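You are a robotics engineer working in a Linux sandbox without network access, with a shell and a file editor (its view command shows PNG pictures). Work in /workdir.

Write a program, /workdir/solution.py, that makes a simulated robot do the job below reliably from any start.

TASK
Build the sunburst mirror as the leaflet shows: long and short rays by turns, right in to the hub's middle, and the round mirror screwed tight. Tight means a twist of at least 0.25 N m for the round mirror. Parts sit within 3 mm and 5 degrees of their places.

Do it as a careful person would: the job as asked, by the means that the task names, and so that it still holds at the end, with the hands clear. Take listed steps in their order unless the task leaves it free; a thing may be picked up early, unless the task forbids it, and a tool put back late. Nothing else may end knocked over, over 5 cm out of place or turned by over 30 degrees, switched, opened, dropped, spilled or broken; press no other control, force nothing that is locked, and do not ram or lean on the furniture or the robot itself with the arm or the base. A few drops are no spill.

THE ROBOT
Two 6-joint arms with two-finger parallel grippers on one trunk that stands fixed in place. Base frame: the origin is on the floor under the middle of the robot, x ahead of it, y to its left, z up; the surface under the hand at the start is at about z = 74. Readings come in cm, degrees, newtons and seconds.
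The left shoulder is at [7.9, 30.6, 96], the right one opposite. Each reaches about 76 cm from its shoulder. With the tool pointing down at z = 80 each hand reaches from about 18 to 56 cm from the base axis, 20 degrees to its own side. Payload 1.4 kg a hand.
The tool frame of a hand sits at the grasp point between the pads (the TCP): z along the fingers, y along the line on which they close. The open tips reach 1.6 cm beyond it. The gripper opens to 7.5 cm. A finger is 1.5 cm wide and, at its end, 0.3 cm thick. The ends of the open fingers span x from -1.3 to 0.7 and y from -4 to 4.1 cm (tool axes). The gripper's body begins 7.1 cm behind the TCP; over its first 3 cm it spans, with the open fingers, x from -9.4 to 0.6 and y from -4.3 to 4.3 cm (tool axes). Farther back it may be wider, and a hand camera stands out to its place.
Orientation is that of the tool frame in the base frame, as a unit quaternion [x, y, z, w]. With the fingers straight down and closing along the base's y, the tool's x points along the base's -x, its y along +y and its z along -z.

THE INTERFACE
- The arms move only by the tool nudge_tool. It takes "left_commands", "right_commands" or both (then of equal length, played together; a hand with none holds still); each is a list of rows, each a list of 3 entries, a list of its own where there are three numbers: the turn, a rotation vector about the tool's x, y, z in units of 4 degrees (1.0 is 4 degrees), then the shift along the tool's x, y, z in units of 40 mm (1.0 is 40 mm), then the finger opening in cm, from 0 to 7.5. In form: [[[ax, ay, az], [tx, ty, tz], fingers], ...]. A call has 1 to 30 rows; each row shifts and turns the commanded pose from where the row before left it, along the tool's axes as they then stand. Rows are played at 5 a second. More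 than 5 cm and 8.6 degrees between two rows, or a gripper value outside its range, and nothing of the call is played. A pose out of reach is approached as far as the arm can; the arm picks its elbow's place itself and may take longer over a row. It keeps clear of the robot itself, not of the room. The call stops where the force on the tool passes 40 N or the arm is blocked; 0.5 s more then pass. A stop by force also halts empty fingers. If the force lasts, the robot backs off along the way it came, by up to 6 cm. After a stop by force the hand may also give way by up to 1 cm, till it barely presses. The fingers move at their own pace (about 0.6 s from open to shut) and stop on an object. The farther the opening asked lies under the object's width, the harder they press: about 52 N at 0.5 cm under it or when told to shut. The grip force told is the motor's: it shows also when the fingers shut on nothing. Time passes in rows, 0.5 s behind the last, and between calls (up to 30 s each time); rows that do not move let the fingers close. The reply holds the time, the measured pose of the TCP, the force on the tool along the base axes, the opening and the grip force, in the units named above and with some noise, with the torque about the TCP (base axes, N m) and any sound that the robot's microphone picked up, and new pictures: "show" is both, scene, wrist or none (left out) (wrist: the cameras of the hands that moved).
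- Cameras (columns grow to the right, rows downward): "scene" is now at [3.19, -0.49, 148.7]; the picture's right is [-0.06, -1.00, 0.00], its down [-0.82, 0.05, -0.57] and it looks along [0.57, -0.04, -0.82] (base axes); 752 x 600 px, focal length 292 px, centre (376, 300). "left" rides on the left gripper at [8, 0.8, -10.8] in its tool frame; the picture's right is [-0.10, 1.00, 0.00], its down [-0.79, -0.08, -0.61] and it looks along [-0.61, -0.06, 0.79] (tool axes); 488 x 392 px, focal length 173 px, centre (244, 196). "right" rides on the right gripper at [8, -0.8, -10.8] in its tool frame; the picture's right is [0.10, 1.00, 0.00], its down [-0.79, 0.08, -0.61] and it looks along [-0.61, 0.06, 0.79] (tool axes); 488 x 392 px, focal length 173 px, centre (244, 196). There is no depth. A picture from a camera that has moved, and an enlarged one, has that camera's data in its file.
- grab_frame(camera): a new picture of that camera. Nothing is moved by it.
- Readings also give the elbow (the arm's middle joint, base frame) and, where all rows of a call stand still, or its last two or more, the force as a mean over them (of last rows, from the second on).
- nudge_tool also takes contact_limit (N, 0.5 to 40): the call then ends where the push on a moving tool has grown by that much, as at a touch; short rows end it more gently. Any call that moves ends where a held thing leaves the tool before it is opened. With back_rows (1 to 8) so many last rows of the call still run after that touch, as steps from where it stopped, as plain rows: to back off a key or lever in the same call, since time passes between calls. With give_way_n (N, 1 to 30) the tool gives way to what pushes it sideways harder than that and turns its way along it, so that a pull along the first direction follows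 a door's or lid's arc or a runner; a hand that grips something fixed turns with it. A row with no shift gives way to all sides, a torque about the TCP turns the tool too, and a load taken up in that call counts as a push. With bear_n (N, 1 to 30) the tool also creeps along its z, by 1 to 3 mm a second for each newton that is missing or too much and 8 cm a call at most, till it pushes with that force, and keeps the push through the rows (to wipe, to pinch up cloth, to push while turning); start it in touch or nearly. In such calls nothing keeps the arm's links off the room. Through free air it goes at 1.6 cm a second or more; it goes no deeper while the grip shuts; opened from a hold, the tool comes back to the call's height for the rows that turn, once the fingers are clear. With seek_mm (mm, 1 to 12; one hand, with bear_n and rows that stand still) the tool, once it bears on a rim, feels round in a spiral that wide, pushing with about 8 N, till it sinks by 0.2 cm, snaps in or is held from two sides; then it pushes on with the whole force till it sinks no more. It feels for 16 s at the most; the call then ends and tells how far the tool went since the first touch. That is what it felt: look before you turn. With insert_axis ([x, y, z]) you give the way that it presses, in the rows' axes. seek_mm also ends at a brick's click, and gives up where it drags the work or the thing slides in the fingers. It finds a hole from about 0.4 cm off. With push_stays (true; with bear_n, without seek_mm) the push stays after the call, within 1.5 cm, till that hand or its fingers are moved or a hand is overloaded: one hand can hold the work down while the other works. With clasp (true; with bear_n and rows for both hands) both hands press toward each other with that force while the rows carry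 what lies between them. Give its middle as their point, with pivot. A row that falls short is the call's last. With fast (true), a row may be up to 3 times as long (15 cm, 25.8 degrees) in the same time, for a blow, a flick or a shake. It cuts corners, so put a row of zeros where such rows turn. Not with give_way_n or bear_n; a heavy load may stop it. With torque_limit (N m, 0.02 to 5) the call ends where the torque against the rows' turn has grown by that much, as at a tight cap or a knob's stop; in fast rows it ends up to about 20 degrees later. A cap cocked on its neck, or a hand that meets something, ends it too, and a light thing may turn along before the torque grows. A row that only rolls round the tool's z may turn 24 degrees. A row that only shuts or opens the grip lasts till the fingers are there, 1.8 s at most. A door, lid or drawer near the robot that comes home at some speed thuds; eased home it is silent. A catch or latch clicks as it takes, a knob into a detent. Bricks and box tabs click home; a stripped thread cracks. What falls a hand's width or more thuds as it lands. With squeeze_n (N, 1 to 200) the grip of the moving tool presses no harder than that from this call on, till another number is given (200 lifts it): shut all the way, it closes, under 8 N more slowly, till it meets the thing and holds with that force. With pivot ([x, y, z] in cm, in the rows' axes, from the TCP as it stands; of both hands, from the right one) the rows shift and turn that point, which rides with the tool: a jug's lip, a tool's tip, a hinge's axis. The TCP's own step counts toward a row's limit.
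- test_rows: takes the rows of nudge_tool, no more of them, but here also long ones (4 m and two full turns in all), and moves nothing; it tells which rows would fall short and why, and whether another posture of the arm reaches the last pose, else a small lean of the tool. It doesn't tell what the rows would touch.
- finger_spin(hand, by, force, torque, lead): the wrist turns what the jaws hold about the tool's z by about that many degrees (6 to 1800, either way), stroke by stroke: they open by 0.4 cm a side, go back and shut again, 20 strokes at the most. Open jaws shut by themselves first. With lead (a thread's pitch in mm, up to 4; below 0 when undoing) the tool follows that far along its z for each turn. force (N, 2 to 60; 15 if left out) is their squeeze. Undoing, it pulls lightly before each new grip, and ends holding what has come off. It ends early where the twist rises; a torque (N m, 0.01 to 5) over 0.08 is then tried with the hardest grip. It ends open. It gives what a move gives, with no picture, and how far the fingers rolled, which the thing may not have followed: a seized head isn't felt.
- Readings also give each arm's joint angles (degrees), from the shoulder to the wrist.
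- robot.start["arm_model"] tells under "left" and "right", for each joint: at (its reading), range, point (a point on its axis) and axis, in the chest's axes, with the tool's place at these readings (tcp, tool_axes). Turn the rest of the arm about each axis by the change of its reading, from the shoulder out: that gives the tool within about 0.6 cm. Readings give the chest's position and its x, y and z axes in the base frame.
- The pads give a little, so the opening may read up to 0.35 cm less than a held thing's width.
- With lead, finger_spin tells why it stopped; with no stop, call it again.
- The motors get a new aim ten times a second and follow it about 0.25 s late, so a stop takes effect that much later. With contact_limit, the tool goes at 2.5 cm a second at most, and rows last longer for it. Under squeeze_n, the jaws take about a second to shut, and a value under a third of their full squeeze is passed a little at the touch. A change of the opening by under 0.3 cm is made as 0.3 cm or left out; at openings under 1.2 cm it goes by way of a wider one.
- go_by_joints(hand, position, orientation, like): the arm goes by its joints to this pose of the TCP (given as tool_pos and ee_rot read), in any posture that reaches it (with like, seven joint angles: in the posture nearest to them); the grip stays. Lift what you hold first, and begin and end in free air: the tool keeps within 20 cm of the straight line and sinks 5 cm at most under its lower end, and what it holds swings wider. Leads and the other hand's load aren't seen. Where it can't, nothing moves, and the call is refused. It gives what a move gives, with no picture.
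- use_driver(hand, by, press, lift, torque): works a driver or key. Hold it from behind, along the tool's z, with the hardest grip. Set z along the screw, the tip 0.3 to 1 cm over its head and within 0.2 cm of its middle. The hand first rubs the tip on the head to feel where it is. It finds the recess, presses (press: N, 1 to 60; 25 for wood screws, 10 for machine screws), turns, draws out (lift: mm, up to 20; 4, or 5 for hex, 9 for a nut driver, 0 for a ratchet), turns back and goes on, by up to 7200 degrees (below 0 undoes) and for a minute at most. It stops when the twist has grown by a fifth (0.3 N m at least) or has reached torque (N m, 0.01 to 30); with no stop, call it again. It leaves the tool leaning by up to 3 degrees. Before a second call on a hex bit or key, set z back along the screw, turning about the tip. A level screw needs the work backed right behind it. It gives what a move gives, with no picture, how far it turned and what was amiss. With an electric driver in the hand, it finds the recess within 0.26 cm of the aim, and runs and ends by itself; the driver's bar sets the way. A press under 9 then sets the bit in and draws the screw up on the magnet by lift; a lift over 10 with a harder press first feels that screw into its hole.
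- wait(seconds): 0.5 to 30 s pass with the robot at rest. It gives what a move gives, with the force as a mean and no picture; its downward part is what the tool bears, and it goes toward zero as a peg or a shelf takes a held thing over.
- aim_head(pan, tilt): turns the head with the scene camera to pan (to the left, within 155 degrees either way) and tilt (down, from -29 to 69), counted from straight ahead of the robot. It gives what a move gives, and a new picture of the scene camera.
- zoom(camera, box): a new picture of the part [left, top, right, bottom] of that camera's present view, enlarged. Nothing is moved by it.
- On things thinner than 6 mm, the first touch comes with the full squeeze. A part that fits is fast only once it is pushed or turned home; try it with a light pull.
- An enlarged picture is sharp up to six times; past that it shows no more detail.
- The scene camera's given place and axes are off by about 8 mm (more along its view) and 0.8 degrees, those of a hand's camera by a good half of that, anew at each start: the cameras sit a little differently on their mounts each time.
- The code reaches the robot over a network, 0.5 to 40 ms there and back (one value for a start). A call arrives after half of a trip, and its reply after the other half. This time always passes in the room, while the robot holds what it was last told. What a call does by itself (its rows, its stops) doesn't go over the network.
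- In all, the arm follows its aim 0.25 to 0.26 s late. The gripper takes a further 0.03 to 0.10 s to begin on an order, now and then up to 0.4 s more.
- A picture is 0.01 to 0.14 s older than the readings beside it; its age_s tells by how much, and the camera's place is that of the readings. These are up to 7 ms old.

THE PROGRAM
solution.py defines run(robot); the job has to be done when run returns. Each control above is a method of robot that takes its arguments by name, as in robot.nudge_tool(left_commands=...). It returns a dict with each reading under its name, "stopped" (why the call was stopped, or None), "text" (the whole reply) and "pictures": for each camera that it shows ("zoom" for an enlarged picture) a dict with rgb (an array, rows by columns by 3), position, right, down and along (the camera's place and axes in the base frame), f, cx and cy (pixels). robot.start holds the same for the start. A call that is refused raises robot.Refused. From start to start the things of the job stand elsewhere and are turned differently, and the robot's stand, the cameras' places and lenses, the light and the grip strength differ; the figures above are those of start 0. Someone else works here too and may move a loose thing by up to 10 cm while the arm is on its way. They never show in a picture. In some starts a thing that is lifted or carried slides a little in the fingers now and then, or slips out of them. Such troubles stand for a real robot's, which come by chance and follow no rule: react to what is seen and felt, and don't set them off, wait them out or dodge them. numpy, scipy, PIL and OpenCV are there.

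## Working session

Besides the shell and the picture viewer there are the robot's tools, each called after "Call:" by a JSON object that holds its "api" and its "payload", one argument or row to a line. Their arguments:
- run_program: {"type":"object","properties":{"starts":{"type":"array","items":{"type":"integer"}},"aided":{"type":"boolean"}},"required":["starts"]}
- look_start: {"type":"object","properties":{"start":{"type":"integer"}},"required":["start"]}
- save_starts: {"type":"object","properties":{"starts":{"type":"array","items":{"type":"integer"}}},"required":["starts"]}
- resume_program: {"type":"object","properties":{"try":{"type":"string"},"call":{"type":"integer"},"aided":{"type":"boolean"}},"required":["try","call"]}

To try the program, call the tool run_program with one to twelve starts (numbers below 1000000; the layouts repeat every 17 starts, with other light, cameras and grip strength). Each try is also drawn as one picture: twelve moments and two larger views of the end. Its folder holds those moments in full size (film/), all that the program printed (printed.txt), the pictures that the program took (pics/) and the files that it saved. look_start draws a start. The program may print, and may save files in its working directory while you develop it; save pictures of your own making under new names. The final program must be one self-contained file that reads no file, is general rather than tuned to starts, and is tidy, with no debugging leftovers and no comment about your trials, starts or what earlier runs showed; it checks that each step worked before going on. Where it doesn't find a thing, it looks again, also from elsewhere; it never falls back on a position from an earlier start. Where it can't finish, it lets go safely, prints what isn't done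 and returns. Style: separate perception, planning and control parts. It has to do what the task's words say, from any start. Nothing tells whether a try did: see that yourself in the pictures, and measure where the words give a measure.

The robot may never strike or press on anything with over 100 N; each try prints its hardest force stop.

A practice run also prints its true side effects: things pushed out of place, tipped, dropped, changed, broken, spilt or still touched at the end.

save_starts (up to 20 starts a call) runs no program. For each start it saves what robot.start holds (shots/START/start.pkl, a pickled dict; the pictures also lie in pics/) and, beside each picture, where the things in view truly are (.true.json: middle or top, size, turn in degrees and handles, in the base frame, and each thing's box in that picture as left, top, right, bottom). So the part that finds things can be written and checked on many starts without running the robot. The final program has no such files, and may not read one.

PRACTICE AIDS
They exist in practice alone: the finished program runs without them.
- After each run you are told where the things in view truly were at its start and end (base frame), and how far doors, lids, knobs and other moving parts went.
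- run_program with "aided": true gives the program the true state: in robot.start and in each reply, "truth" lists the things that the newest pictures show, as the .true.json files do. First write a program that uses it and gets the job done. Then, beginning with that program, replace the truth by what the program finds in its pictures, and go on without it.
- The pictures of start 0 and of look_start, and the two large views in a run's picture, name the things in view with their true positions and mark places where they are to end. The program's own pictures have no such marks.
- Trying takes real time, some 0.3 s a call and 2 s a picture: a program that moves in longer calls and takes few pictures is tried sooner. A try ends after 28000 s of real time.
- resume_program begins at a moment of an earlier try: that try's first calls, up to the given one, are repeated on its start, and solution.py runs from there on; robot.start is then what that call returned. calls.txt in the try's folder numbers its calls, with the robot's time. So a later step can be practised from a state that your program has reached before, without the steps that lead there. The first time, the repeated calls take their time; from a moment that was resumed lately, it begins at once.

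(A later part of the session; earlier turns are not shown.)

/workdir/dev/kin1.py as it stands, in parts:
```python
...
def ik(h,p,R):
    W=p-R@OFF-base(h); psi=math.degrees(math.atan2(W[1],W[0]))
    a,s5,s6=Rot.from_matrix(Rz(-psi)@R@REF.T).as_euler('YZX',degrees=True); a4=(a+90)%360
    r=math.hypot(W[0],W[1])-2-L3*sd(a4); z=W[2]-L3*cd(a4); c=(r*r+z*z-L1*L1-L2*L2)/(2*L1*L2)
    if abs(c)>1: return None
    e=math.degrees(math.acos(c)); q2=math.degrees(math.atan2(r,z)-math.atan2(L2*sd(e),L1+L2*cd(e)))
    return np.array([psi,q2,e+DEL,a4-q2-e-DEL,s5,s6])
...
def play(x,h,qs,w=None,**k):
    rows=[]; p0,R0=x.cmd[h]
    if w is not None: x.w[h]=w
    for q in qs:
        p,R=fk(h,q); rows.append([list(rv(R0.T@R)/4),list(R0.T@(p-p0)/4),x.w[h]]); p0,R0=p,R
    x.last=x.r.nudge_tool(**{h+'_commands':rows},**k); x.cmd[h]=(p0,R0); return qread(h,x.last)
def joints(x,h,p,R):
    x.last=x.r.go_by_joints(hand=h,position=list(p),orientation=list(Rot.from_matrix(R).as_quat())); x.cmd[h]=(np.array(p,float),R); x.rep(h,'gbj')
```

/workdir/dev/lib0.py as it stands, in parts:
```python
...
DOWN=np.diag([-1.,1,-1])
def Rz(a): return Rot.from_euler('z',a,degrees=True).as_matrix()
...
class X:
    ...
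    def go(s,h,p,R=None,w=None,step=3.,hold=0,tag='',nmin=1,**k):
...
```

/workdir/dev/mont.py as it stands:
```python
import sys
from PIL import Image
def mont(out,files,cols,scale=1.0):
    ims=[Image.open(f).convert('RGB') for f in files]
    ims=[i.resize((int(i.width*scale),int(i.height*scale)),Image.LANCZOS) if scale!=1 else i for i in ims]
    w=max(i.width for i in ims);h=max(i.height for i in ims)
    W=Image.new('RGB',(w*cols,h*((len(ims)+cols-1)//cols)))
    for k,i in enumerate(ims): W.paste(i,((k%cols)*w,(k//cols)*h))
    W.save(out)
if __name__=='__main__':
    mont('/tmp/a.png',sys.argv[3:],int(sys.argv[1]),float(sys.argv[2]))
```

Call:
{"api": "run_program", "payload": {
  "starts": [11]
}}

```text
start 11: the program ran to its end; ended at 117 s after 161 calls; force stops 0; side effects: none; picture: runs/006_start11/film.png
truly, at the start (base frame, cm): slotted hub middle [30.2, 5.9, 75.6], turned -41.0 degrees; long ray middle [22.2, 36.4, 76.0], turned 87.0 degrees; short ray middle [23.2, -16.2, 76.0], turned -91.0 degrees; long ray middle [26.6, 36.2, 76.0], turned 87.0 degrees; short ray middle [27.5, -16.3, 76.0], turned -91.0 degrees; long ray middle [30.9, 36.0, 76.0], turned 87.0 degrees; short ray middle [31.9, -16.4, 76.0], turned -91.0 degrees; long ray middle [35.3, 35.8, 76.0], turned 87.0 degrees; short ray middle [36.2, -16.5, 76.0], turned -91.0 degrees; long ray middle [39.6, 35.6, 76.0], turned 87.0 degrees; short ray middle [40.6, -16.6, 76.0], turned -91.0 degrees; long ray middle [44.0, 35.4, 76.0], turned 87.0 degrees; short ray middle [44.9, -16.7, 76.0], turned -91.0 degrees; long ray middle [48.3, 35.2, 76.0], turned 87.0 degrees; short ray middle [49.3, -16.7, 76.0], turned -91.0 degrees; pearl rimmed plate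 middle [30.0, -31.7, 75.5], turned -28.0 degrees
truly, at the end (base frame, cm): slotted hub middle [30.2, 5.9, 75.6], turned -41.0 degrees; long ray middle [22.2, 36.4, 76.0], turned 87.0 degrees; short ray middle [23.2, -16.2, 76.0], turned -91.0 degrees; long ray middle [26.6, 36.2, 76.0], turned 87.0 degrees; short ray middle [27.5, -16.3, 76.0], turned -91.0 degrees; long ray middle [30.9, 36.0, 76.0], turned 87.0 degrees; short ray middle [31.9, -16.4, 76.0], turned -91.0 degrees; long ray middle [35.3, 35.8, 76.0], turned 87.0 degrees; short ray middle [36.2, -16.5, 76.0], turned -91.0 degrees; long ray middle [39.6, 35.6, 76.0], turned 87.0 degrees; short ray middle [40.6, -16.6, 76.0], turned -91.0 degrees; long ray middle [44.0, 35.4, 76.0], turned 87.0 degrees; short ray middle [44.9, -16.7, 76.0], turned -91.0 degrees; long ray middle [48.3, 35.2, 76.0], turned 87.0 degrees; short ray middle [49.3, -16.7, 76.0], turned -91.0 degrees; pearl rimmed plate middle [30.0, -31.7, 75.5], turned -28.0 degrees
gbj t=1.1 right cmd [ 42. -10.  86.] err [-1.01 -0.55 -0.31] rot [-1.56  1.84 -3.51] F [-2.5, -2.2, -0.9] w 7.49 g 0.0 q [29.0, 45.1, 0.0, 70.4, 66.8, 90.4, 2.4] stop None
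que: [-0.03, -0.01, -0.02]
right_width: 7.49
right_grasp_force: 0.0
right_joint angles: [29.0, 45.1, 0.0, 70.4, 66.8, 90.4, 2.4]
right_elbow: [24.09, -20.02, 114.6]
chest position: [0.01, -0.01, 96.01]
chest axes: [[1.0, 0.0, 0.0001], [0.0, 1.0, 0.0], [-0.0001, 0.0, 1.0]]
head pan, tilt: [4.3, 65.0]
```

```bash
cd /workdir; cat > dev/plot.py <<'EOF'
import numpy as np, cv2
def plots(panels,cols=3,W=480,H=360,out='/tmp/a.png'):
    """panels: list of (title,[(x,y,style)])"""
    rows=(len(panels)+cols-1)//cols; im=np.full((rows*H,cols*W,3),255,np.uint8); C=[(200,0,0),(0,0,220),(0,150,0),(0,140,200),(150,0,150),(0,0,0)]
    for k,(t,S) in enumerate(panels):
        ox,oy=(k%cols)*W,(k//cols)*H; X=np.concatenate([s[0] for s in S]);Y=np.concatenate([s[1] for s in S])
        x0,x1,y0,y1=np.nanmin(X),np.nanmax(X)+1e-9,np.nanmin(Y),np.nanmax(Y)+1e-9
        f=lambda x,y:(int(ox+45+(x-x0)/(x1-x0)*(W-60)),int(oy+H-25-(y-y0)/(y1-y0)*(H-50)))
        for lo,hi,isx in((x0,x1,1),(y0,y1,0)):
            st=10**np.floor(np.log10((hi-lo)/4)); st*=5 if (hi-lo)/st>20 else 2 if (hi-lo)/st>10 else 1
            for v in np.arange(np.ceil(lo/st)*st,hi,st):
                a,b=(f(v,y0),f(v,y1)) if isx else (f(x0,v),f(x1,v)); cv2.line(im,a,b,(170,)*3 if abs(v)<1e-9 else (225,)*3)
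                cv2.putText(im,f'{round(v,6):g}',(a[0]-8,a[1]+16) if isx else (ox+2,a[1]+4),0,.38,(0,0,0))
        for j,(x,y,st) in enumerate(S):
            P=[f(a,b) for a,b in zip(x,y) if np.isfinite(a+b)]
            if '-' in st: cv2.polylines(im,[np.array(P)],False,C[j%6],1,cv2.LINE_AA)
            if '.' in st:
                for p in P: cv2.circle(im,p,2,C[j%6],-1)
        cv2.putText(im,t,(ox+50,oy+15),0,.5,(0,0,0))
    cv2.imwrite(out,im)
EOF
cd dev; python3 -c "
import pickle,glob;from plot import *
D=pickle.load(open(glob.glob('../runs/006*/D.pkl')[0],'rb'));a=D['ramp'];b=D['rand']
plots([(f'j{j+1}',[(a[:,j],a[:,6+j],'-.')]) for j in range(6)]+[(f'j{j+1} err vs step',[(b[1:,j]-b[:-1,12+j],b[1:,6+j]-b[1:,j],'.'),(b[1:15,j]-b[:14,12+j],b[1:15,12+j]-b[1:15,j],'.')]) for j in range(6)],3,480,300)"
```

```text
(no output)
```

View /tmp/a.png

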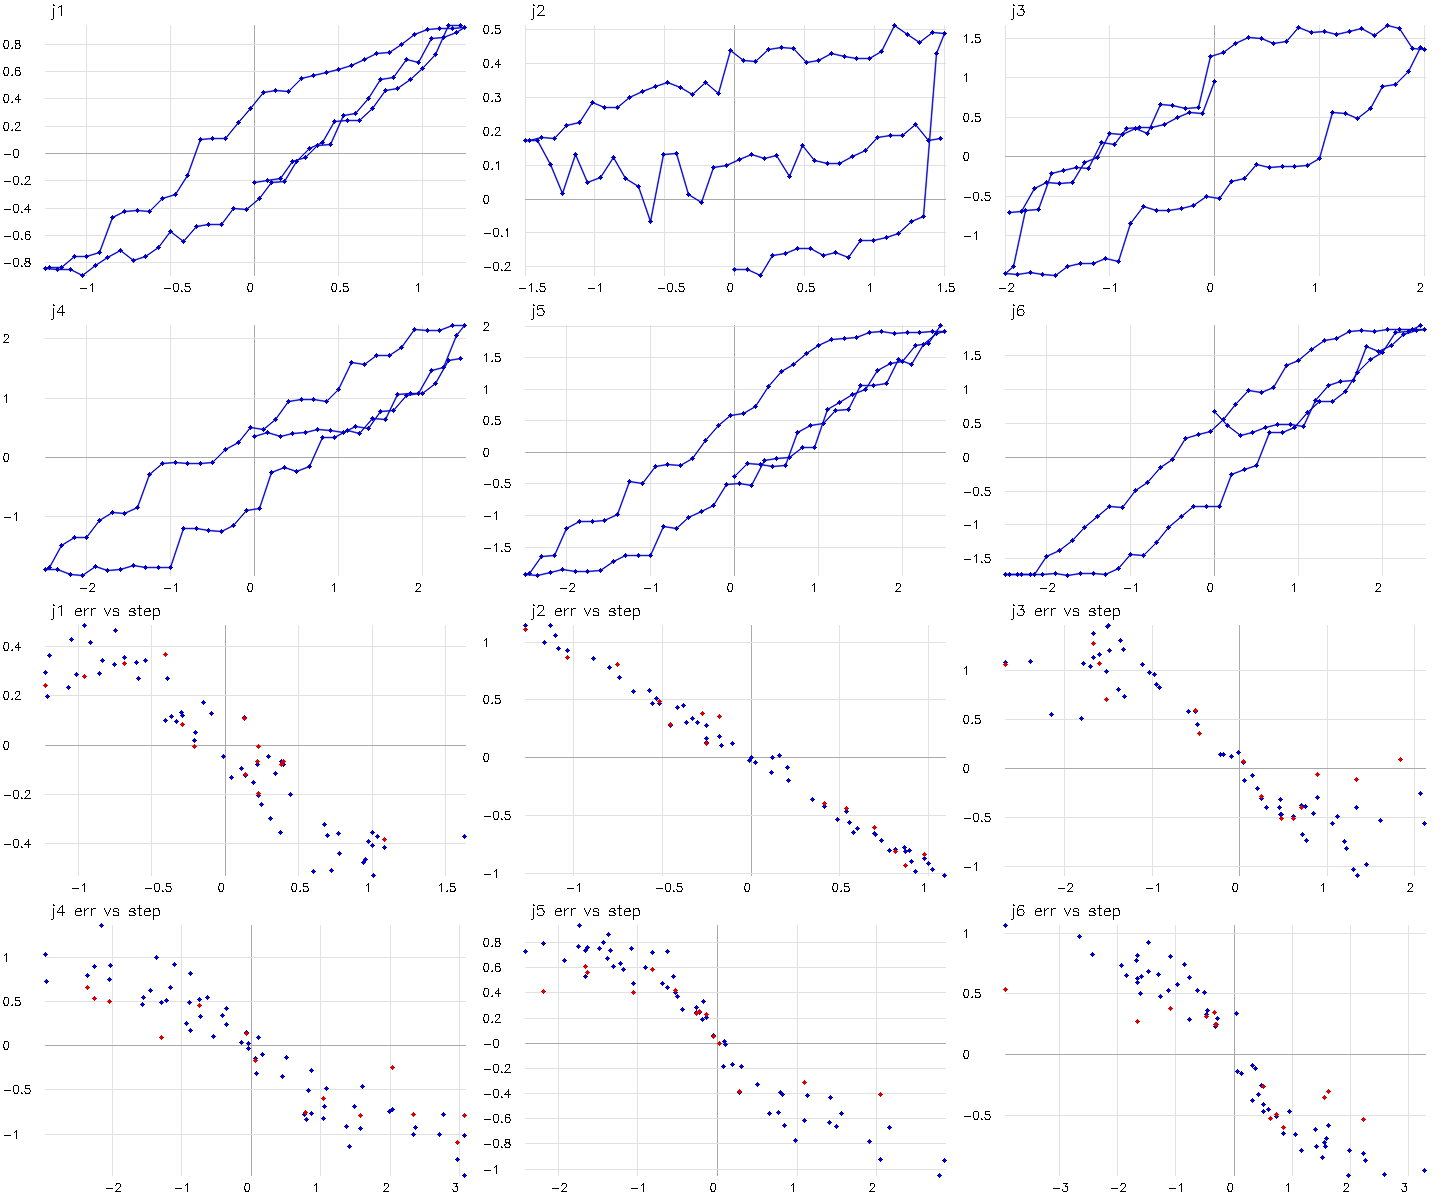

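```bash
cd /workdir; cat > dev/e4.py <<'EOF'
def run(robot):
    x=X(robot); h='right'; D={}; rng=np.random.default_rng(0)
    p=np.array([42,-10,82.]); R=Rz(30)@DOWN
    x.go(h,p+[0,0,5],R); joints(x,h,p,R)
    q0=ik(h,p,R); d=np.array([.38,1.5,.95,.75,.62,.62]); b=np.array([0,0,-.35,0,0,0])
    q=play(x,h,[q0+b]*2)
    for name,n,top in(('p1',1,3.),('p2',2,2.)):
        log=[]
        for i in range(60):
            a=d*rng.uniform(.5,top,6)*np.where(q-q0+rng.normal(0,.3,6)>0,-1,1)
            q1=play(x,h,[q+b+a]*n+[q+b]*2); log.append(np.r_[a,q1-q]); q=q1
        D[name]=np.array(log)
    for name,seq in(('d1',np.linspace(2.6,.8,10)*(-1)**np.arange(10)),('d2',np.repeat(np.linspace(1.7,.7,8)*(-1)**np.arange(8),2))):
        log=[]
        for i in range(25):
            t=q0+rng.uniform(-1,1,6)*.7
            q1=play(x,h,[t+b+d*s*[1,1,-1,1,1,1] for s in seq]+[t+b]*2); log.append(np.r_[t-q,q1-t]); q=q1
        D[name]=np.array(log)
    pickle.dump(D,open('D.pkl','wb'))
EOF
cat dev/lib0.py dev/kin1.py dev/e4.py > solution.py
```

```text
(no output)
```

Call:
{"api": "run_program", "payload": {
  "starts": [11]
}}

```text
start 11: the program crashed; ended at 24 s after 22 calls; force stops 0; side effects: none; picture: runs/007_start11/film.png
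truly, at the start (base frame, cm): slotted hub middle [30.2, 5.9, 75.6], turned -41.0 degrees; long ray middle [22.2, 36.4, 76.0], turned 87.0 degrees; short ray middle [23.2, -16.2, 76.0], turned -91.0 degrees; long ray middle [26.6, 36.2, 76.0], turned 87.0 degrees; short ray middle [27.5, -16.3, 76.0], turned -91.0 degrees; long ray middle [30.9, 36.0, 76.0], turned 87.0 degrees; short ray middle [31.9, -16.4, 76.0], turned -91.0 degrees; long ray middle [35.3, 35.8, 76.0], turned 87.0 degrees; short ray middle [36.2, -16.5, 76.0], turned -91.0 degrees; long ray middle [39.6, 35.6, 76.0], turned 87.0 degrees; short ray middle [40.6, -16.6, 76.0], turned -91.0 degrees; long ray middle [44.0, 35.4, 76.0], turned 87.0 degrees; short ray middle [44.9, -16.7, 76.0], turned -91.0 degrees; long ray middle [48.3, 35.2, 76.0], turned 87.0 degrees; short ray middle [49.3, -16.7, 76.0], turned -91.0 degrees; pearl rimmed plate middle [30.0, -31.7, 75.5], turned -28.0 degrees
truly, at the end (base frame, cm): slotted hub middle [30.2, 5.9, 75.6], turned -41.0 degrees; long ray middle [22.2, 36.4, 76.0], turned 87.0 degrees; short ray middle [23.2, -16.2, 76.0], turned -91.0 degrees; long ray middle [26.6, 36.2, 76.0], turned 87.0 degrees; short ray middle [27.5, -16.3, 76.0], turned -91.0 degrees; long ray middle [30.9, 36.0, 76.0], turned 87.0 degrees; short ray middle [31.9, -16.4, 76.0], turned -91.0 degrees; long ray middle [35.3, 35.8, 76.0], turned 87.0 degrees; short ray middle [36.2, -16.5, 76.0], turned -91.0 degrees; long ray middle [39.6, 35.6, 76.0], turned 87.0 degrees; short ray middle [40.6, -16.6, 76.0], turned -91.0 degrees; long ray middle [44.0, 35.4, 76.0], turned 87.0 degrees; short ray middle [44.9, -16.7, 76.0], turned -91.0 degrees; long ray middle [48.3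, 35.2, 76.0], turned 87.0 degrees; short ray middle [49.3, -16.7, 76.0], turned -91.0 degrees; pearl rimmed plate middle [30.0, -31.7, 75.5], turned -28.0 degrees
 t=2.0 right cmd [ 42. -10.  87.] err [-0.41 -0.25  0.37] rot [-0.47 -0.01 -1.18] F [-3.5, -2.5, -0.7] w 7.49 g 0.0 q [29.1, 43.7, 0.0, 68.6, 67.9, 90.4, 0.3] stop None
gbj t=2.8 right cmd [ 42. -10.  82.] err [-0.28 -0.23  0.8 ] rot [-0.76  0.63 -0.45] F [0.8, 0.9, -0.1] w 7.49 g 0.1 q [29.2, 47.3, 0.0, 73.0, 60.6, 90.4, -0.3] stop None
Traceback (most recent call last):
  File "solution.py", line 97, in run
    q1=play(x,h,[q+b+a]*n+[q+b]*2); log.append(np.r_[a,q1-q]); q=q1
  File "solution.py", line 84, in play
    x.last=x.r.nudge_tool(**{h+'_commands':rows},**k); x.cmd[h]=(p0,R0); return qread(h,x.last)
           ~~~~~~~~~~~~~~^^^^^^^^^^^^^^^^^^^^^^^^^^^^
Refused: row 1 steps farther than a row can; nothing moved
```

```bash
cd /workdir/dev; python3 -c "
import pickle,glob;from plot import *
np.set_printoptions(precision=2,suppress=True)
D=pickle.load(open(glob.glob('../runs/007*/D.pkl')[0],'rb'));a=D['p1'];b=D['p2']
for k in('d1','d2'): print(k,D[k][:,6:].mean(0),D[k][:,6:].std(0))
plots([(f'j{j+1}',[(a[:,j],a[:,6+j],'.'),(b[:,j],b[:,6+j],'.')]) for j in range(6)],3,480,340)"
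```

```text
Traceback (most recent call last):
  File "<string>", line 4, in <module>
    D=pickle.load(open(glob.glob('../runs/007*/D.pkl')[0],'rb'));a=D['p1'];b=D['p2']
                       ~~~~~~~~~~~~~~~~~~~~~~~~~~~~~~~^^^
IndexError: list index out of range
```

View /tmp/a.png

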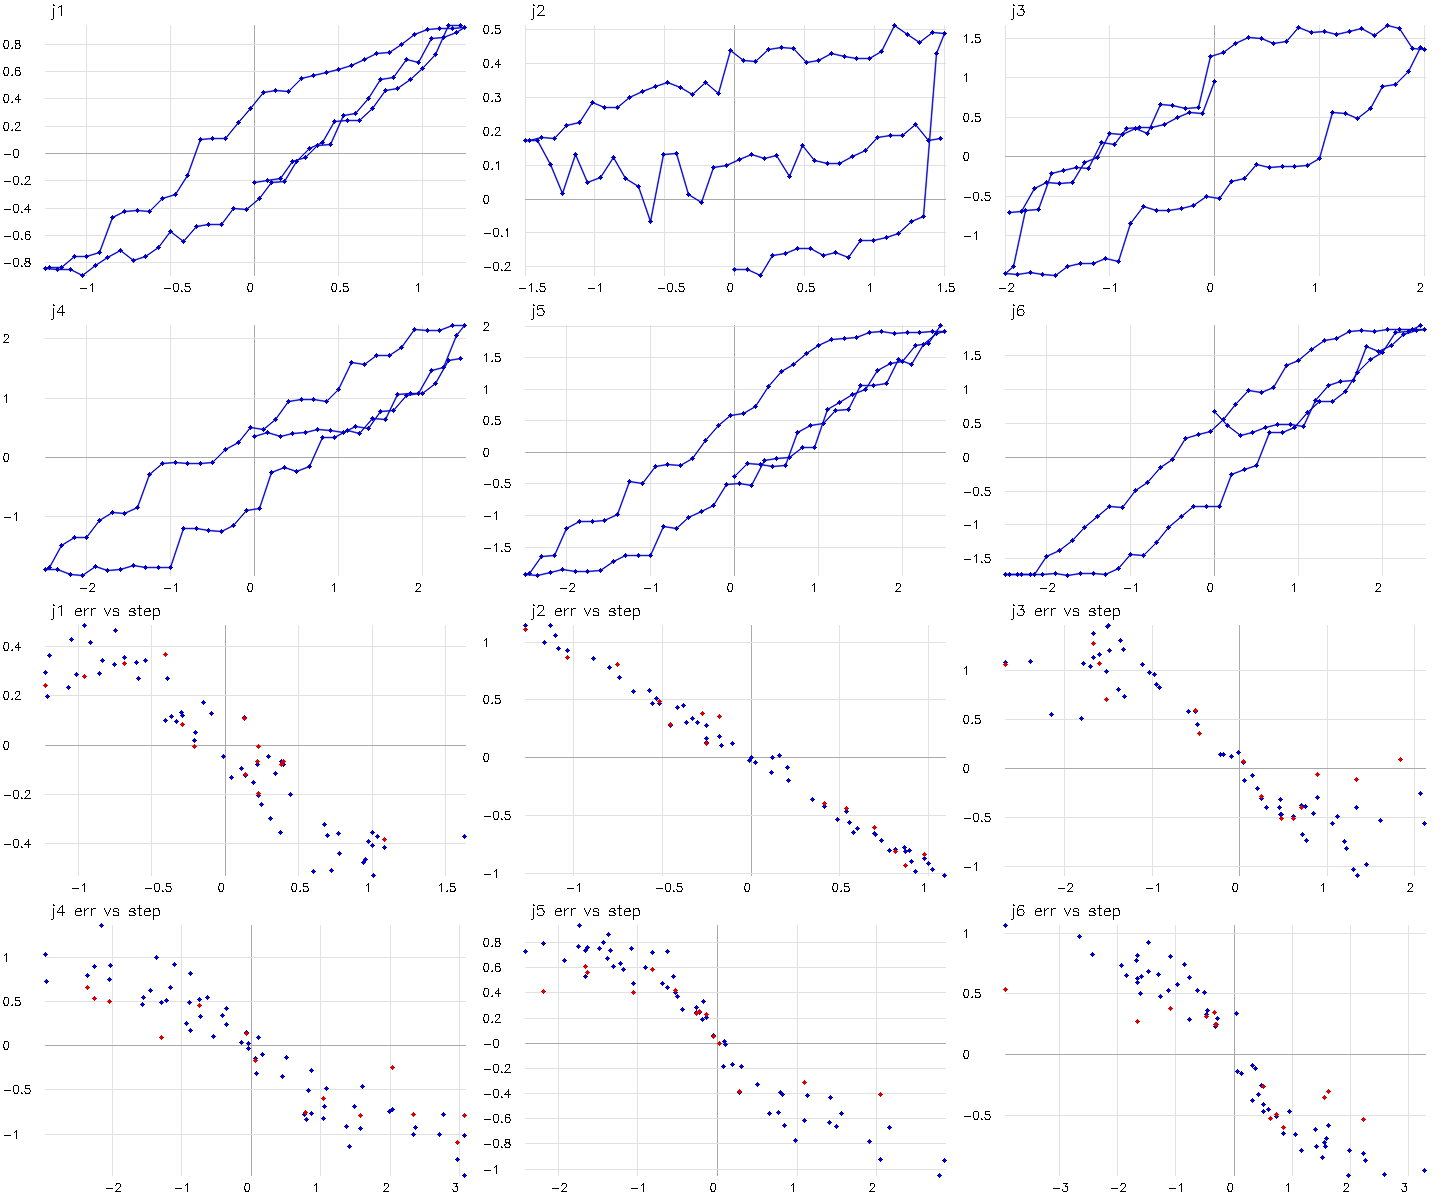

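```bash
cd /workdir; sed -i "s/(('p1',1,3.),('p2',2,2.))/(('p1',1,2.3),('p2',2,1.8))/; s/\[q+b\]\*2)/[q+b]*2,fast=True)/; s/\[t+b\]\*2)/[t+b]*2,fast=True)/; s/linspace(2.6,.8,10)/linspace(2.2,.8,10)/" dev/e4.py; cat dev/lib0.py dev/kin1.py dev/e4.py > solution.py
```

```text
(no output)
```

Call:
{"api": "run_program", "payload": {
  "starts": [11]
}}

```text
start 11: the program ran to its end; ended at 326 s after 173 calls; force stops 0; side effects: none; picture: runs/008_start11/film.png
truly, at the start (base frame, cm): slotted hub middle [30.2, 5.9, 75.6], turned -41.0 degrees; long ray middle [22.2, 36.4, 76.0], turned 87.0 degrees; short ray middle [23.2, -16.2, 76.0], turned -91.0 degrees; long ray middle [26.6, 36.2, 76.0], turned 87.0 degrees; short ray middle [27.5, -16.3, 76.0], turned -91.0 degrees; long ray middle [30.9, 36.0, 76.0], turned 87.0 degrees; short ray middle [31.9, -16.4, 76.0], turned -91.0 degrees; long ray middle [35.3, 35.8, 76.0], turned 87.0 degrees; short ray middle [36.2, -16.5, 76.0], turned -91.0 degrees; long ray middle [39.6, 35.6, 76.0], turned 87.0 degrees; short ray middle [40.6, -16.6, 76.0], turned -91.0 degrees; long ray middle [44.0, 35.4, 76.0], turned 87.0 degrees; short ray middle [44.9, -16.7, 76.0], turned -91.0 degrees; long ray middle [48.3, 35.2, 76.0], turned 87.0 degrees; short ray middle [49.3, -16.7, 76.0], turned -91.0 degrees; pearl rimmed plate middle [30.0, -31.7, 75.5], turned -28.0 degrees
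truly, at the end (base frame, cm): slotted hub middle [30.2, 5.9, 75.6], turned -41.0 degrees; long ray middle [22.2, 36.4, 76.0], turned 87.0 degrees; short ray middle [23.2, -16.2, 76.0], turned -91.0 degrees; long ray middle [26.6, 36.2, 76.0], turned 87.0 degrees; short ray middle [27.5, -16.3, 76.0], turned -91.0 degrees; long ray middle [30.9, 36.0, 76.0], turned 87.0 degrees; short ray middle [31.9, -16.4, 76.0], turned -91.0 degrees; long ray middle [35.3, 35.8, 76.0], turned 87.0 degrees; short ray middle [36.2, -16.5, 76.0], turned -91.0 degrees; long ray middle [39.6, 35.6, 76.0], turned 87.0 degrees; short ray middle [42.2, -22.6, 75.8], turned -86.0 degrees; long ray middle [44.0, 35.4, 76.0], turned 87.0 degrees; short ray middle [44.9, -16.7, 76.0], turned -91.0 degrees; long ray middle [48.3, 35.2, 76.0], turned 87.0 degrees; short ray middle [49.3, -16.7, 76.0], turned -91.0 degrees; pearl rimmed plate middle [30.0, -31.7, 75.5], turned -28.0 degrees
 t=2.0 right cmd [ 42. -10.  87.] err [-0.41 -0.25  0.37] rot [-0.47 -0.01 -1.18] F [-3.5, -2.5, -0.7] w 7.49 g 0.0 q [29.1, 43.7, 0.0, 68.6, 67.9, 90.4, 0.3] stop None
gbj t=2.8 right cmd [ 42. -10.  82.] err [-0.28 -0.23  0.8 ] rot [-0.76  0.63 -0.45] F [0.8, 0.9, -0.1] w 7.49 g 0.1 q [29.2, 47.3, 0.0, 73.0, 60.6, 90.4, -0.3] stop None
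```

```bash
cd /workdir/dev; rm /tmp/a.png; python3 -c "
import pickle,glob;from plot import *
np.set_printoptions(precision=2,suppress=True)
D=pickle.load(open(glob.glob('../runs/008*/D.pkl')[0],'rb'));a=D['p1'];b=D['p2']
for k in('d1','d2'): print(k,D[k][:,6:].mean(0),D[k][:,6:].std(0))
plots([(f'j{j+1}',[(a[:,j],a[:,6+j],'.'),(b[:,j],b[:,6+j],'.')]) for j in range(6)],3,480,340)"
```

```text
d1 [ 0.1   0.68 -0.48  0.13 -0.03  0.21] [0.12 0.28 0.17 0.15 0.08 0.1 ]
d2 [ 0.11  0.54 -0.68  0.26 -0.02  0.24] [0.06 0.1  0.24 0.12 0.06 0.07]
```

View /tmp/a.png

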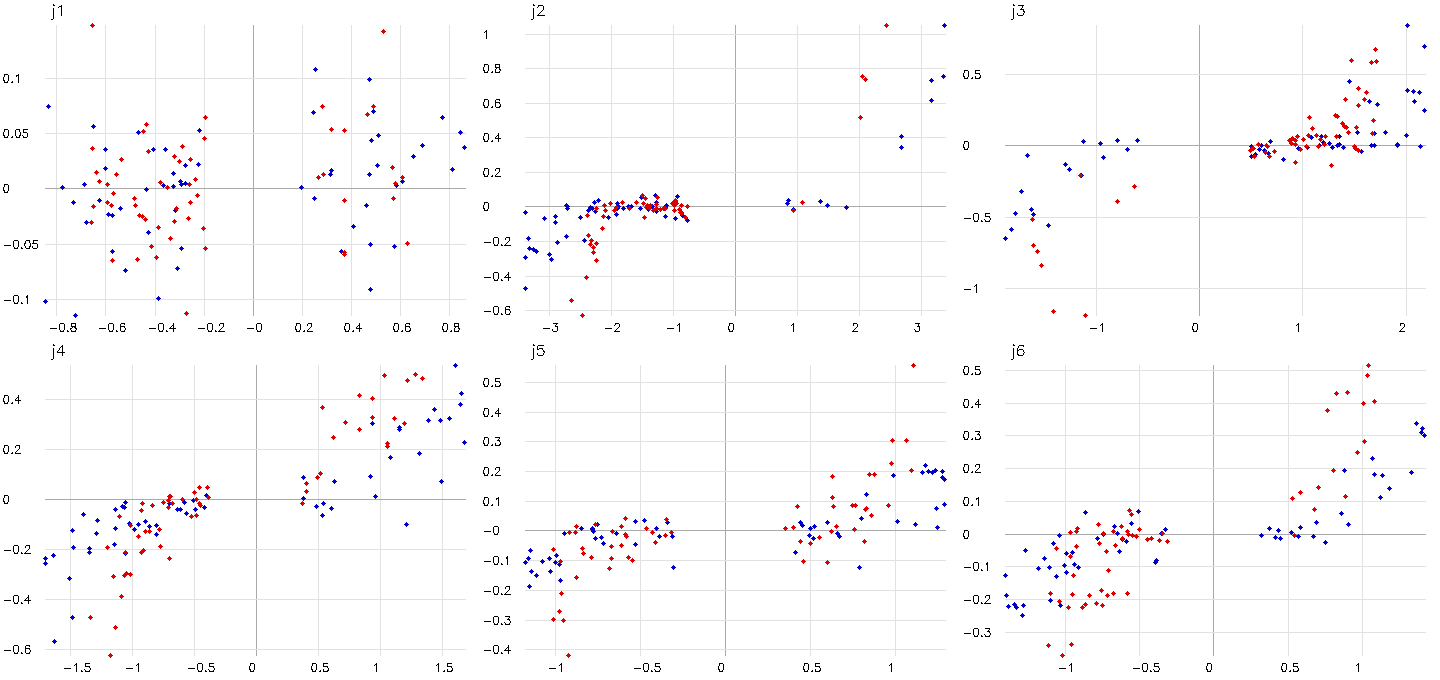

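```bash
cd /workdir
cat > dev/p1_base.py <<'EOF'
"""Builds the sunburst mirror: long rays, short rays, pearl plate, round mirror.

Lengths are in cm and angles in degrees. A pose is a 4 x 4 matrix.
"""
import math

import cv2
import numpy as np
from scipy.spatial.transform import Rotation

# ---------------------------------------------------------------------------
# Geometry
# ---------------------------------------------------------------------------


def unit(v):
    v = np.asarray(v, float)
    return v / np.maximum(np.linalg.norm(v, axis=-1, keepdims=True), 1e-12)


def norm(v):
    return float(np.linalg.norm(v))


def sind(a):
    return math.sin(math.radians(a))


def cosd(a):
    return math.cos(math.radians(a))


def wrap(a, period=360.0):
    return (a + period / 2) % period - period / 2


def bearing(v):
    return math.degrees(math.atan2(v[1], v[0]))


def heading(a):
    return np.array([cosd(a), sind(a), 0.0])


def shift(x=0.0, y=0.0, z=0.0):
    pose = np.eye(4)
    pose[:3, 3] = x, y, z
    return pose


def turn(x=0.0, y=0.0, z=0.0):
    """Pose that turns by the rotation vector (x, y, z)."""
    pose = np.eye(4)
    pose[:3, :3] = cv2.Rodrigues(np.radians([float(x), float(y), float(z)]))[0]
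    return pose


def inverse(pose):
    back = np.eye(4)
    back[:3, :3] = pose[:3, :3].T
    back[:3, 3] = -pose[:3, :3].T @ pose[:3, 3]
    return back


def carry(pose, points):
    return np.asarray(points, float) @ pose[:3, :3].T + pose[:3, 3]


def twist(pose):
    """Shift and rotation vector of a pose as six numbers."""
    return np.r_[pose[:3, 3], Rotation.from_matrix(pose[:3, :3]).as_rotvec(degrees=True)]


def from_twist(six):
    return shift(*six[:3]) @ turn(*six[3:])


def place_of(pose):
    return pose[:3, 3]


def yaw_of(pose):
    return bearing(pose[:3, 0])


def tilt_of(pose):
    return math.degrees(math.acos(min(1.0, abs(pose[2, 2]))))


def flat_distance(a, b):
    return math.hypot(a[0] - b[0], a[1] - b[1])


def ring(radius, height, count, phase=0.0):
    a = np.radians(phase) + np.arange(count) * 2 * np.pi / count
    return np.stack([radius * np.cos(a), radius * np.sin(a), np.full(count, float(height))], 1)


EOF
cat > dev/p2_fit.py <<'EOF'
# ---------------------------------------------------------------------------
# Perception: pictures and edge models
# ---------------------------------------------------------------------------

TABLE = 74.0
SLOTS = 14
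SLOT_STEP = 360.0 / SLOTS
SLOT_FLOOR, TOOTH_TOP, SLOT_HALF = 0.6, 1.44, 0.64
BOSS_RADIUS, BOSS_TOP, HUB_RADIUS, STUD_TOP = 3.75, 1.66, 6.8, 3.3
BAR_HALF, BALL = 0.6, 1.2
RAY_LENGTH = {"long": 12.2, "short": 8.8}

ANY, DARK, BRIGHT = 0, 1, -1


class View:
    """A picture and the pose of the camera that took it."""

    def __init__(self, picture, pose):
        self.rgb = picture["rgb"]
        self.pose = pose
        self.f = picture["f"]
        self.centre = np.array([picture["cx"], picture["cy"]])
        self.size = np.array(self.rgb.shape[1::-1])
        self.eye = place_of(pose)
        self.smooth = cv2.GaussianBlur(self.rgb.astype(np.float32), (0, 0), 0.7)

    def project(self, points):
        local = (np.asarray(points, float) - self.eye) @ self.pose[:3, :3]
        return self.centre + self.f * local[..., :2] / np.maximum(local[..., 2:], 0.5)

    def sight(self, pixels):
        flat = (np.asarray(pixels, float) - self.centre) / self.f
        return unit(np.concatenate([flat, np.ones_like(flat[..., :1])], -1) @ self.pose[:3, :3].T)

    def on_level(self, pixels, height):
        sight = self.sight(pixels)
        return self.eye + sight * (height - self.eye[2]) / sight[..., 2:]

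    def inside(self, pixels, margin=2.0):
        return np.all((pixels > margin) & (pixels < self.size - margin), -1)

    def colours(self, pixels):
        """Smoothed colours at a grid (rows, columns, 2) of pixel positions."""
        grid = (pixels - 0.5).astype(np.float32)
        return cv2.remap(self.smooth, grid, None, cv2.INTER_LINEAR, borderMode=cv2.BORDER_REPLICATE)


def edge_table(points, along, outward, shade, weight=1.0):
    """One row for each edge point: place, direction, outward side, shade inside, weight."""
    ones = np.ones((len(points), 1))
    return np.hstack([points, along * ones, outward * ones, shade * ones, weight * ones])


def circle_edges(radius, height, count, shade, weight=1.0):
    out = ring(1.0, 0.0, count)
    return edge_table(ring(radius, height, count), ring(1.0, 0.0, count, 90.0), out, shade, weight)


def ball_edges(centre, radius, eye, count=28):
    sight = eye - centre
    far = norm(sight)
    side = unit(np.cross(sight, [0.31, 0.95, 0.02]))
    axes = np.array([side, np.cross(sight / far, side), sight / far])
    out = ring(1.0, 0.0, count) @ axes
    near = radius * radius / far
    points = centre + near * axes[2] + out * math.sqrt(radius * radius - near * near)
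    return edge_table(points, ring(1.0, 0.0, count, 90.0) @ axes, out, ANY)


class Prism:
    """A convex body given as a stack of quadrilaterals, sampled along its edges."""

    def __init__(self, layers, spacing, shortest=0.7):
        corners = np.concatenate(layers)
        top = len(corners) - 4
        faces = [[0, 1, 2, 3], [top, top + 1, top + 2, top + 3]]
        faces += [[k + i, k + (i + 1) % 4, k + 4 + (i + 1) % 4, k + 4 + i]
                  for k in range(0, top, 4) for i in range(4)]
        sides = {}
        for face in faces:
            quad = corners[face]
            normal = unit(np.cross(quad[2] - quad[0], quad[3] - quad[1]))
            normal *= np.sign(normal @ (quad.mean(0) - corners.mean(0)))
            for i in range(4):
                sides.setdefault(tuple(sorted((face[i], face[i - 1]))), []).append(normal)
        rows = []
        for (a, b), normals in sides.items():
            run = corners[b] - corners[a]
            if norm(run) >= shortest:
                count = max(3, round(norm(run) / spacing))
                for t in np.linspace(0.17, norm(run) - 0.17, count) / norm(run):
                    rows.append(np.r_[corners[a] + t * run, unit(run), normals[0], normals[1]])
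        self.rows = np.array(rows)

    def repeated(self, poses):
        rows = self.rows.reshape(-1, 4, 3)
        self.rows = np.concatenate([rows @ p[:3, :3].T for p in poses]).reshape(-1, 12)
        return self

    def edges(self, eye, shade, crease_weight=0.0):
        points, along, first, second = np.split(self.rows, 4, 1)
        sight = unit(eye - points)
        a, b = (sight * first).sum(1), (sight * second).sum(1)
        rim = (a > 0) != (b > 0)
        table = [edge_table(points[rim], along[rim], (first + second)[rim], shade)]
        crease = (a > 0.25) & (b > 0.25)
        if crease_weight:
            table.append(edge_table(points[crease], along[crease], (first - second)[crease], ANY, crease_weight))
        return np.concatenate(table)


def hidden_by_box(points, eye, low, high):
    """Which points lie behind or in the box from low to high, as seen from the eye."""
    run = eye - points
    run = np.where(np.abs(run) < 1e-9, 1e-9, run)
    a, b = (np.asarray(low) - points) / run, (np.asarray(high) - points) / run
    enter, leave = np.minimum(a, b).max(1), np.maximum(a, b).min(1)
    return (enter < leave) & (leave > 0) & (enter < 1)


def hidden_by_disc(points, eye, radius, height):
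    run = eye - points
    cross = points + run * ((height - points[:, 2]) / run[:, 2])[:, None]
    return (points[:, 2] < height - 0.01) & (np.hypot(cross[:, 0], cross[:, 1]) < radius)


def hidden_by_ball(points, eye, centre, radius):
    sight = unit(eye - points)
    reach = np.maximum(((centre - points) * sight).sum(1), 0.0)
    return np.linalg.norm(points + sight * reach[:, None] - centre, axis=1) < radius


def slot_pose(slot):
    """Pose, in the hub's frame, of a ray that sits right in this slot."""
    return turn(z=slot * SLOT_STEP) @ shift(BOSS_RADIUS, 0.0, SLOT_FLOOR + BAR_HALF)


class RayModel:
    """A ray: the origin is the middle of its blunt end and x runs to the ball."""

    def __init__(self, kind):
        self.kind = kind
        self.length = RAY_LENGTH[kind]
        self.bar_length = self.length - 2 * BALL + 0.2
        self.ball = np.array([self.length - BALL, 0.0, 0.0])
        square = np.array([[0, -1, -1], [0, 1, -1], [0, 1, 1], [0, -1, 1]]) * BAR_HALF
        self.bar = Prism([square, square + [self.bar_length, 0, 0]], 0.3)

    def hides(self, points, eye, margin=0.05):
        half = BAR_HALF + margin
        return (hidden_by_box(points, eye, [-margin, -half, -half], [self.bar_length, half, half])
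                | hidden_by_ball(points, eye, self.ball, BALL + margin))

    def edges(self, eye):
        bar = self.bar.edges(eye, ANY, 0.4)
        bar[bar[:, 0] < 1e-6, 10] *= 3.0
        bar = bar[~hidden_by_ball(bar[:, :3], eye, self.ball, BALL)]
        ball = ball_edges(self.ball, BALL if self.kind == "long" else BALL - 0.04, eye)
        half = BAR_HALF + 0.1
        ball = ball[~hidden_by_box(ball[:, :3], eye, [0, -half, -half], [self.bar_length + 0.1, half, half])]
        return np.concatenate([bar, ball])


RAYS = {kind: RayModel(kind) for kind in RAY_LENGTH}


def tooth_layer(height, half_gap):
    half = SLOT_STEP / 2
    spread = [(r, s * (r * sind(half) - half_gap) / cosd(half)) for r, s in ((3.9, -1), (6.7, -1), (6.7, 1), (3.9, 1))]
    return np.array([[x, y, height] for x, y in spread])


class HubModel:
    """The hub: the origin is under its middle and x runs along a slot."""

    teeth = Prism([tooth_layer(SLOT_FLOOR, SLOT_HALF), tooth_layer(TOOTH_TOP - 0.17, SLOT_HALF),
                   tooth_layer(TOOTH_TOP, SLOT_HALF + 0.116)], 0.45
                  ).repeated([turn(z=(k + 0.5) * SLOT_STEP) for k in range(SLOTS)])

    def __init__(self, filled=None):
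        self.filled = filled or {}

    def edges(self, eye):
        teeth = self.teeth.edges(eye, DARK)
        teeth = teeth[~hidden_by_disc(teeth[:, :3], eye, BOSS_RADIUS + 0.05, BOSS_TOP)]
        table = np.concatenate([teeth, circle_edges(3.66, BOSS_TOP, 56, BRIGHT, 0.5)])
        for slot, kind in self.filled.items():
            back = inverse(slot_pose(slot))
            table = table[~RAYS[kind].hides(carry(back, table[:, :3]), carry(back, eye), 0.12)]
        return table


def find_edges(view, pixels, normals, shade, reach):
    """Searches along each normal for the edge; gives its offset in pixels and its contrast."""
    step = 0.5 if reach < 12 else 1.0
    count = int(reach / step) + 3
    offsets = np.arange(-count, count + 1) * step
    line = pixels[:, None] + normals[:, None] * offsets[:, None]
    side = (normals[:, ::-1] * [1.2, -1.2])[:, None]
    colour = (view.colours(line) + view.colours(line + side) + view.colours(line - side)) / 3
    change = colour[:, 4:] - colour[:, :-4]
    level = cv2.blur(colour.mean(2), (11, 1))[:, 2:-2] + 25.0
    light = change.mean(2)
    tint = change - colour[:, 2:-2] * (light / (colour[:, 2:-2].mean(2) + 5.0))[..., None]
    free = np.sqrt(light ** 2 + 1.5 * (tint ** 2).sum(2))
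    strength = np.where(shade[:, None] == ANY, free, light * shade[:, None])
    offsets = offsets[2:-2]
    peak = (strength[:, 1:-1] >= strength[:, :-2]) & (strength[:, 1:-1] > strength[:, 2:])
    merit = np.sqrt(np.maximum(strength / level, 0)) * np.exp(-0.7 * (offsets / reach) ** 2)
    best = (merit[:, 1:-1] * peak).argmax(1) + 1
    rows = np.arange(len(pixels))
    before, top, after = (strength[rows, best + k] for k in (-1, 0, 1))
    fine = np.clip(0.5 * (after - before) / np.maximum(2 * top - before - after, 1e-6), -0.5, 0.5)
    return offsets[best] + fine * step, top / level[rows, best] * peak[rows, best - 1]


class Fit:
    """A fitted pose, the share of edge points that were found, and its uncertainty."""

    def __init__(self, pose, support, count, spread):
        self.pose, self.support, self.count, self.spread = pose, support, count, spread


def edge_terms(view, model, pose, reach, hidden):
    """Linearised edge errors in cm for small moves of the model along its own axes."""
    eye = carry(inverse(pose), view.eye)
    table = model.edges(eye)
    points = carry(pose, table[:, :3])
    pixels = view.project(points)
    keep = view.inside(pixels, 4.0)
    if hidden is not None:
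        keep &= ~hidden(points, view.eye)
    if keep.sum() < 3:
        return None
    table, points, pixels = table[keep], points[keep], pixels[keep]
    across = unit(np.cross(table[:, 3:6], table[:, :3] - eye))
    across *= np.where((across * table[:, 6:9]).sum(1) < 0, -1.0, 1.0)[:, None]
    along = unit(view.project(points + 0.01 * table[:, 3:6] @ pose[:3, :3].T) - pixels)
    normals = along[:, ::-1] * [1, -1]
    scale = ((view.project(points + 0.01 * across @ pose[:3, :3].T) - pixels) * normals).sum(1) / 0.01
    normals *= np.sign(scale)[:, None]
    scale = np.maximum(np.abs(scale), 1e-3)
    offset, contrast = find_edges(view, pixels, normals, table[:, 9], max(2.0, reach * np.median(scale)))
    slope = np.hstack([across, np.radians(np.cross(table[:, :3], across))])
    weight = table[:, 10] * np.clip((contrast - 0.03) / 0.07, 0.0, 1.0)
    noise = np.hypot(0.35 / scale, 0.012)
    return slope, offset / scale, weight, noise


def fit_pose(views, model, guess, doubt, reaches, hidden=None, pivot=(0.0, 0.0, 0.0)):
    """Moves the model from the guess onto the edges in the views.

    doubt: how far the guess may be off along and about its axes, taken at the pivot.
    reaches: how far edges are sought in each round.
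    """
    pose, centre = guess, shift(*pivot)
    prior = np.diag(1.0 / np.square(doubt))
    for reach in reaches:
        terms = [t for t in (edge_terms(v, model, pose, reach, hidden) for v in views) if t]
        if not terms:
            return Fit(guess, 0.0, 0, np.array(doubt, float))
        slope, error, weight, noise = (np.concatenate(part) for part in zip(*terms))
        slope[:, 3:] -= np.radians(np.cross(pivot, slope[:, :3]))
        drift = twist(inverse(guess @ centre) @ pose @ centre)
        move = np.zeros(6)
        for width in (0.7, 0.45, 0.3, 0.2, 0.2):
            sigma = np.maximum(noise * 1.5, reach * width)
            trust = weight / (1 + ((error - slope @ move) / sigma) ** 2) ** 2
            gain = trust / (4.0 * np.maximum(noise, 0.1 * reach) ** 2)
            normal = slope.T @ (slope * gain[:, None]) + prior
            move = np.linalg.solve(normal, slope.T @ (gain * error) - prior @ drift)
        pose = pose @ centre @ from_twist(move) @ inverse(centre)
    found = (np.abs(error - slope @ move) < 2.5 * noise) & (weight > 0.15)
    return Fit(pose, float(found.mean()), int(found.sum()), np.sqrt(np.diag(np.linalg.inv(normal))))


EOF
cat > dev/dbg.py <<'EOF'
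import pickle, glob
np.set_printoptions(precision=2,suppress=True,linewidth=200)
def picpose(p):
    T=np.eye(4); T[:3,:3]=Rotation.from_matrix(np.array([p['right'],p['down'],p['along']]).T).as_matrix(); T[:3,3]=p['position']; return T
def loadpk(n): return pickle.load(open(sorted(glob.glob('/workdir/runs/'+n+'.pkl'))[0],'rb'))
def loadv(n):
    p=loadpk(n); v=View(p,picpose(p)); v.pic=p; return v
def overlay(view,items,name=None,s=2,hidden=None):
    im=cv2.resize(view.rgb,None,fx=s,fy=s,interpolation=cv2.INTER_CUBIC); C=[(0,255,0),(255,0,255),(0,120,255),(255,0,0)]
    for k,(m,T) in enumerate(items):
        P=carry(T,m.edges(carry(inverse(T),view.eye))[:,:3])
        if hidden is not None: P=P[~hidden(P,view.eye)]
        for u in view.project(P):
            if abs(u).max()<3000: cv2.circle(im,tuple(np.round((u*s-.5)*16).astype(int).tolist()),16,C[k%4],-1,cv2.LINE_AA,4)
    if name: cv2.imwrite(name,im[...,::-1])
    return im
EOF
cat > dev/t1.py <<'EOF'
for f in ('p1_base','p2_fit','dbg'): exec(open(f'/workdir/dev/{f}.py').read())
import time
hub=shift(42,-12.9,74)@turn(z=2+SLOT_STEP/2)
for n in('005*/az0','004*/h0z','004*/h1z','004*/h1','004*/h2'):
    v=loadv(n); t=time.time(); f=fit_pose([v],HubModel(),hub,[1,1,1,4,4,4],[.8,.6,.4,.3,.2,.1,.06,.06]); print(n,twist(inverse(hub)@f.pose),f.support,f.count,f.spread,round(time.time()-t,2))
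v=loadv('005*/dz0'); I=[]
for x in(31.6,36,40.3):
    g=shift(x,-31.4+4.4,76)@turn(z=-90); f=fit_pose([v],RAYS['short'],g,[1,1,1,4,4,4],[.8,.6,.4,.3,.2,.1,.06,.06],pivot=(4,0,0)); print(twist(inverse(g)@f.pose),f.support,f.count,f.spread); I.append((RAYS['short'],f.pose))
overlay(v,I,'/tmp/o0.png')
v=loadv('005*/gz0');v2=loadv('005*/gz1');v3=loadv('005*/g'); I=[]
for x,y in((32.6,26.4),(36.8,25.4),(41,24.4)):
    g=shift(x,y,76)@turn(z=77)@shift(-6.1); f=fit_pose([v,v2,v3],RAYS['long'],g,[1,1,1,4,4,4],[.8,.6,.4,.3,.2,.1,.06,.06],pivot=(6,0,0)); print(twist(inverse(g)@f.pose),f.support,f.count,f.spread); I.append((RAYS['long'],f.pose))
overlay(v,I,'/tmp/o1.png')
EOF
cd dev; python3 t1.py && python3 mont.py 2 .9 /tmp/o0.png /tmp/o1.png
```

```text
005*/az0 [-0.18 -0.13  0.31 -1.51  1.64  0.06] 0.9629629629629629 234 [0.01 0.01 0.02 0.3  0.31 0.04] 0.01
004*/h0z [-0.35 -0.45  0.26 -1.47  1.93  0.01] 0.9538461538461539 248 [0.01 0.01 0.03 0.34 0.32 0.05] 0.01
004*/h1z [-0.02 -0.12  0.31 -1.48  1.47  0.02] 0.9711538461538461 202 [0.01 0.01 0.02 0.28 0.32 0.04] 0.01
004*/h1 [-0.04 -0.12  0.28 -1.48  2.11 -0.  ] 0.9514563106796117 196 [0.01 0.01 0.03 0.47 0.54 0.07] 0.01
004*/h2 [-0.24 -0.53  0.35 -1.99  0.55  0.27] 0.8538461538461538 222 [0.02 0.02 0.07 0.63 0.65 0.17] 0.01
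[ 0.31 -0.03 -0.17 -4.32 -2.54 -1.95] 0.7792207792207793 60 [0.04 0.02 0.15 0.86 1.57 0.2 ]
[ 0.52 -0.12 -0.58  0.1  -3.17 -1.58] 0.759493670886076 60 [0.02 0.01 0.1  0.94 1.28 0.15]
[ 1.28  0.63 -1.99 16.33 -7.35 -2.96] 0.825 66 [0.02 0.01 0.12 0.98 1.56 0.13]
[ 0.55 -0.04 -1.33  3.52 -0.86  4.12] 0.25 49 [0.02 0.02 0.17 1.7  1.8  0.23]
[ 0.21 -0.32 -0.45 -3.24  3.51  4.19] 0.2236842105263158 51 [0.01 0.02 0.19 2.18 2.05 0.22]
[ 0.16 -1.02 -1.67  0.73 -0.89  5.56] 0.250936329588015 67 [0.01 0.04 0.1  1.89 1.19 0.44]
```

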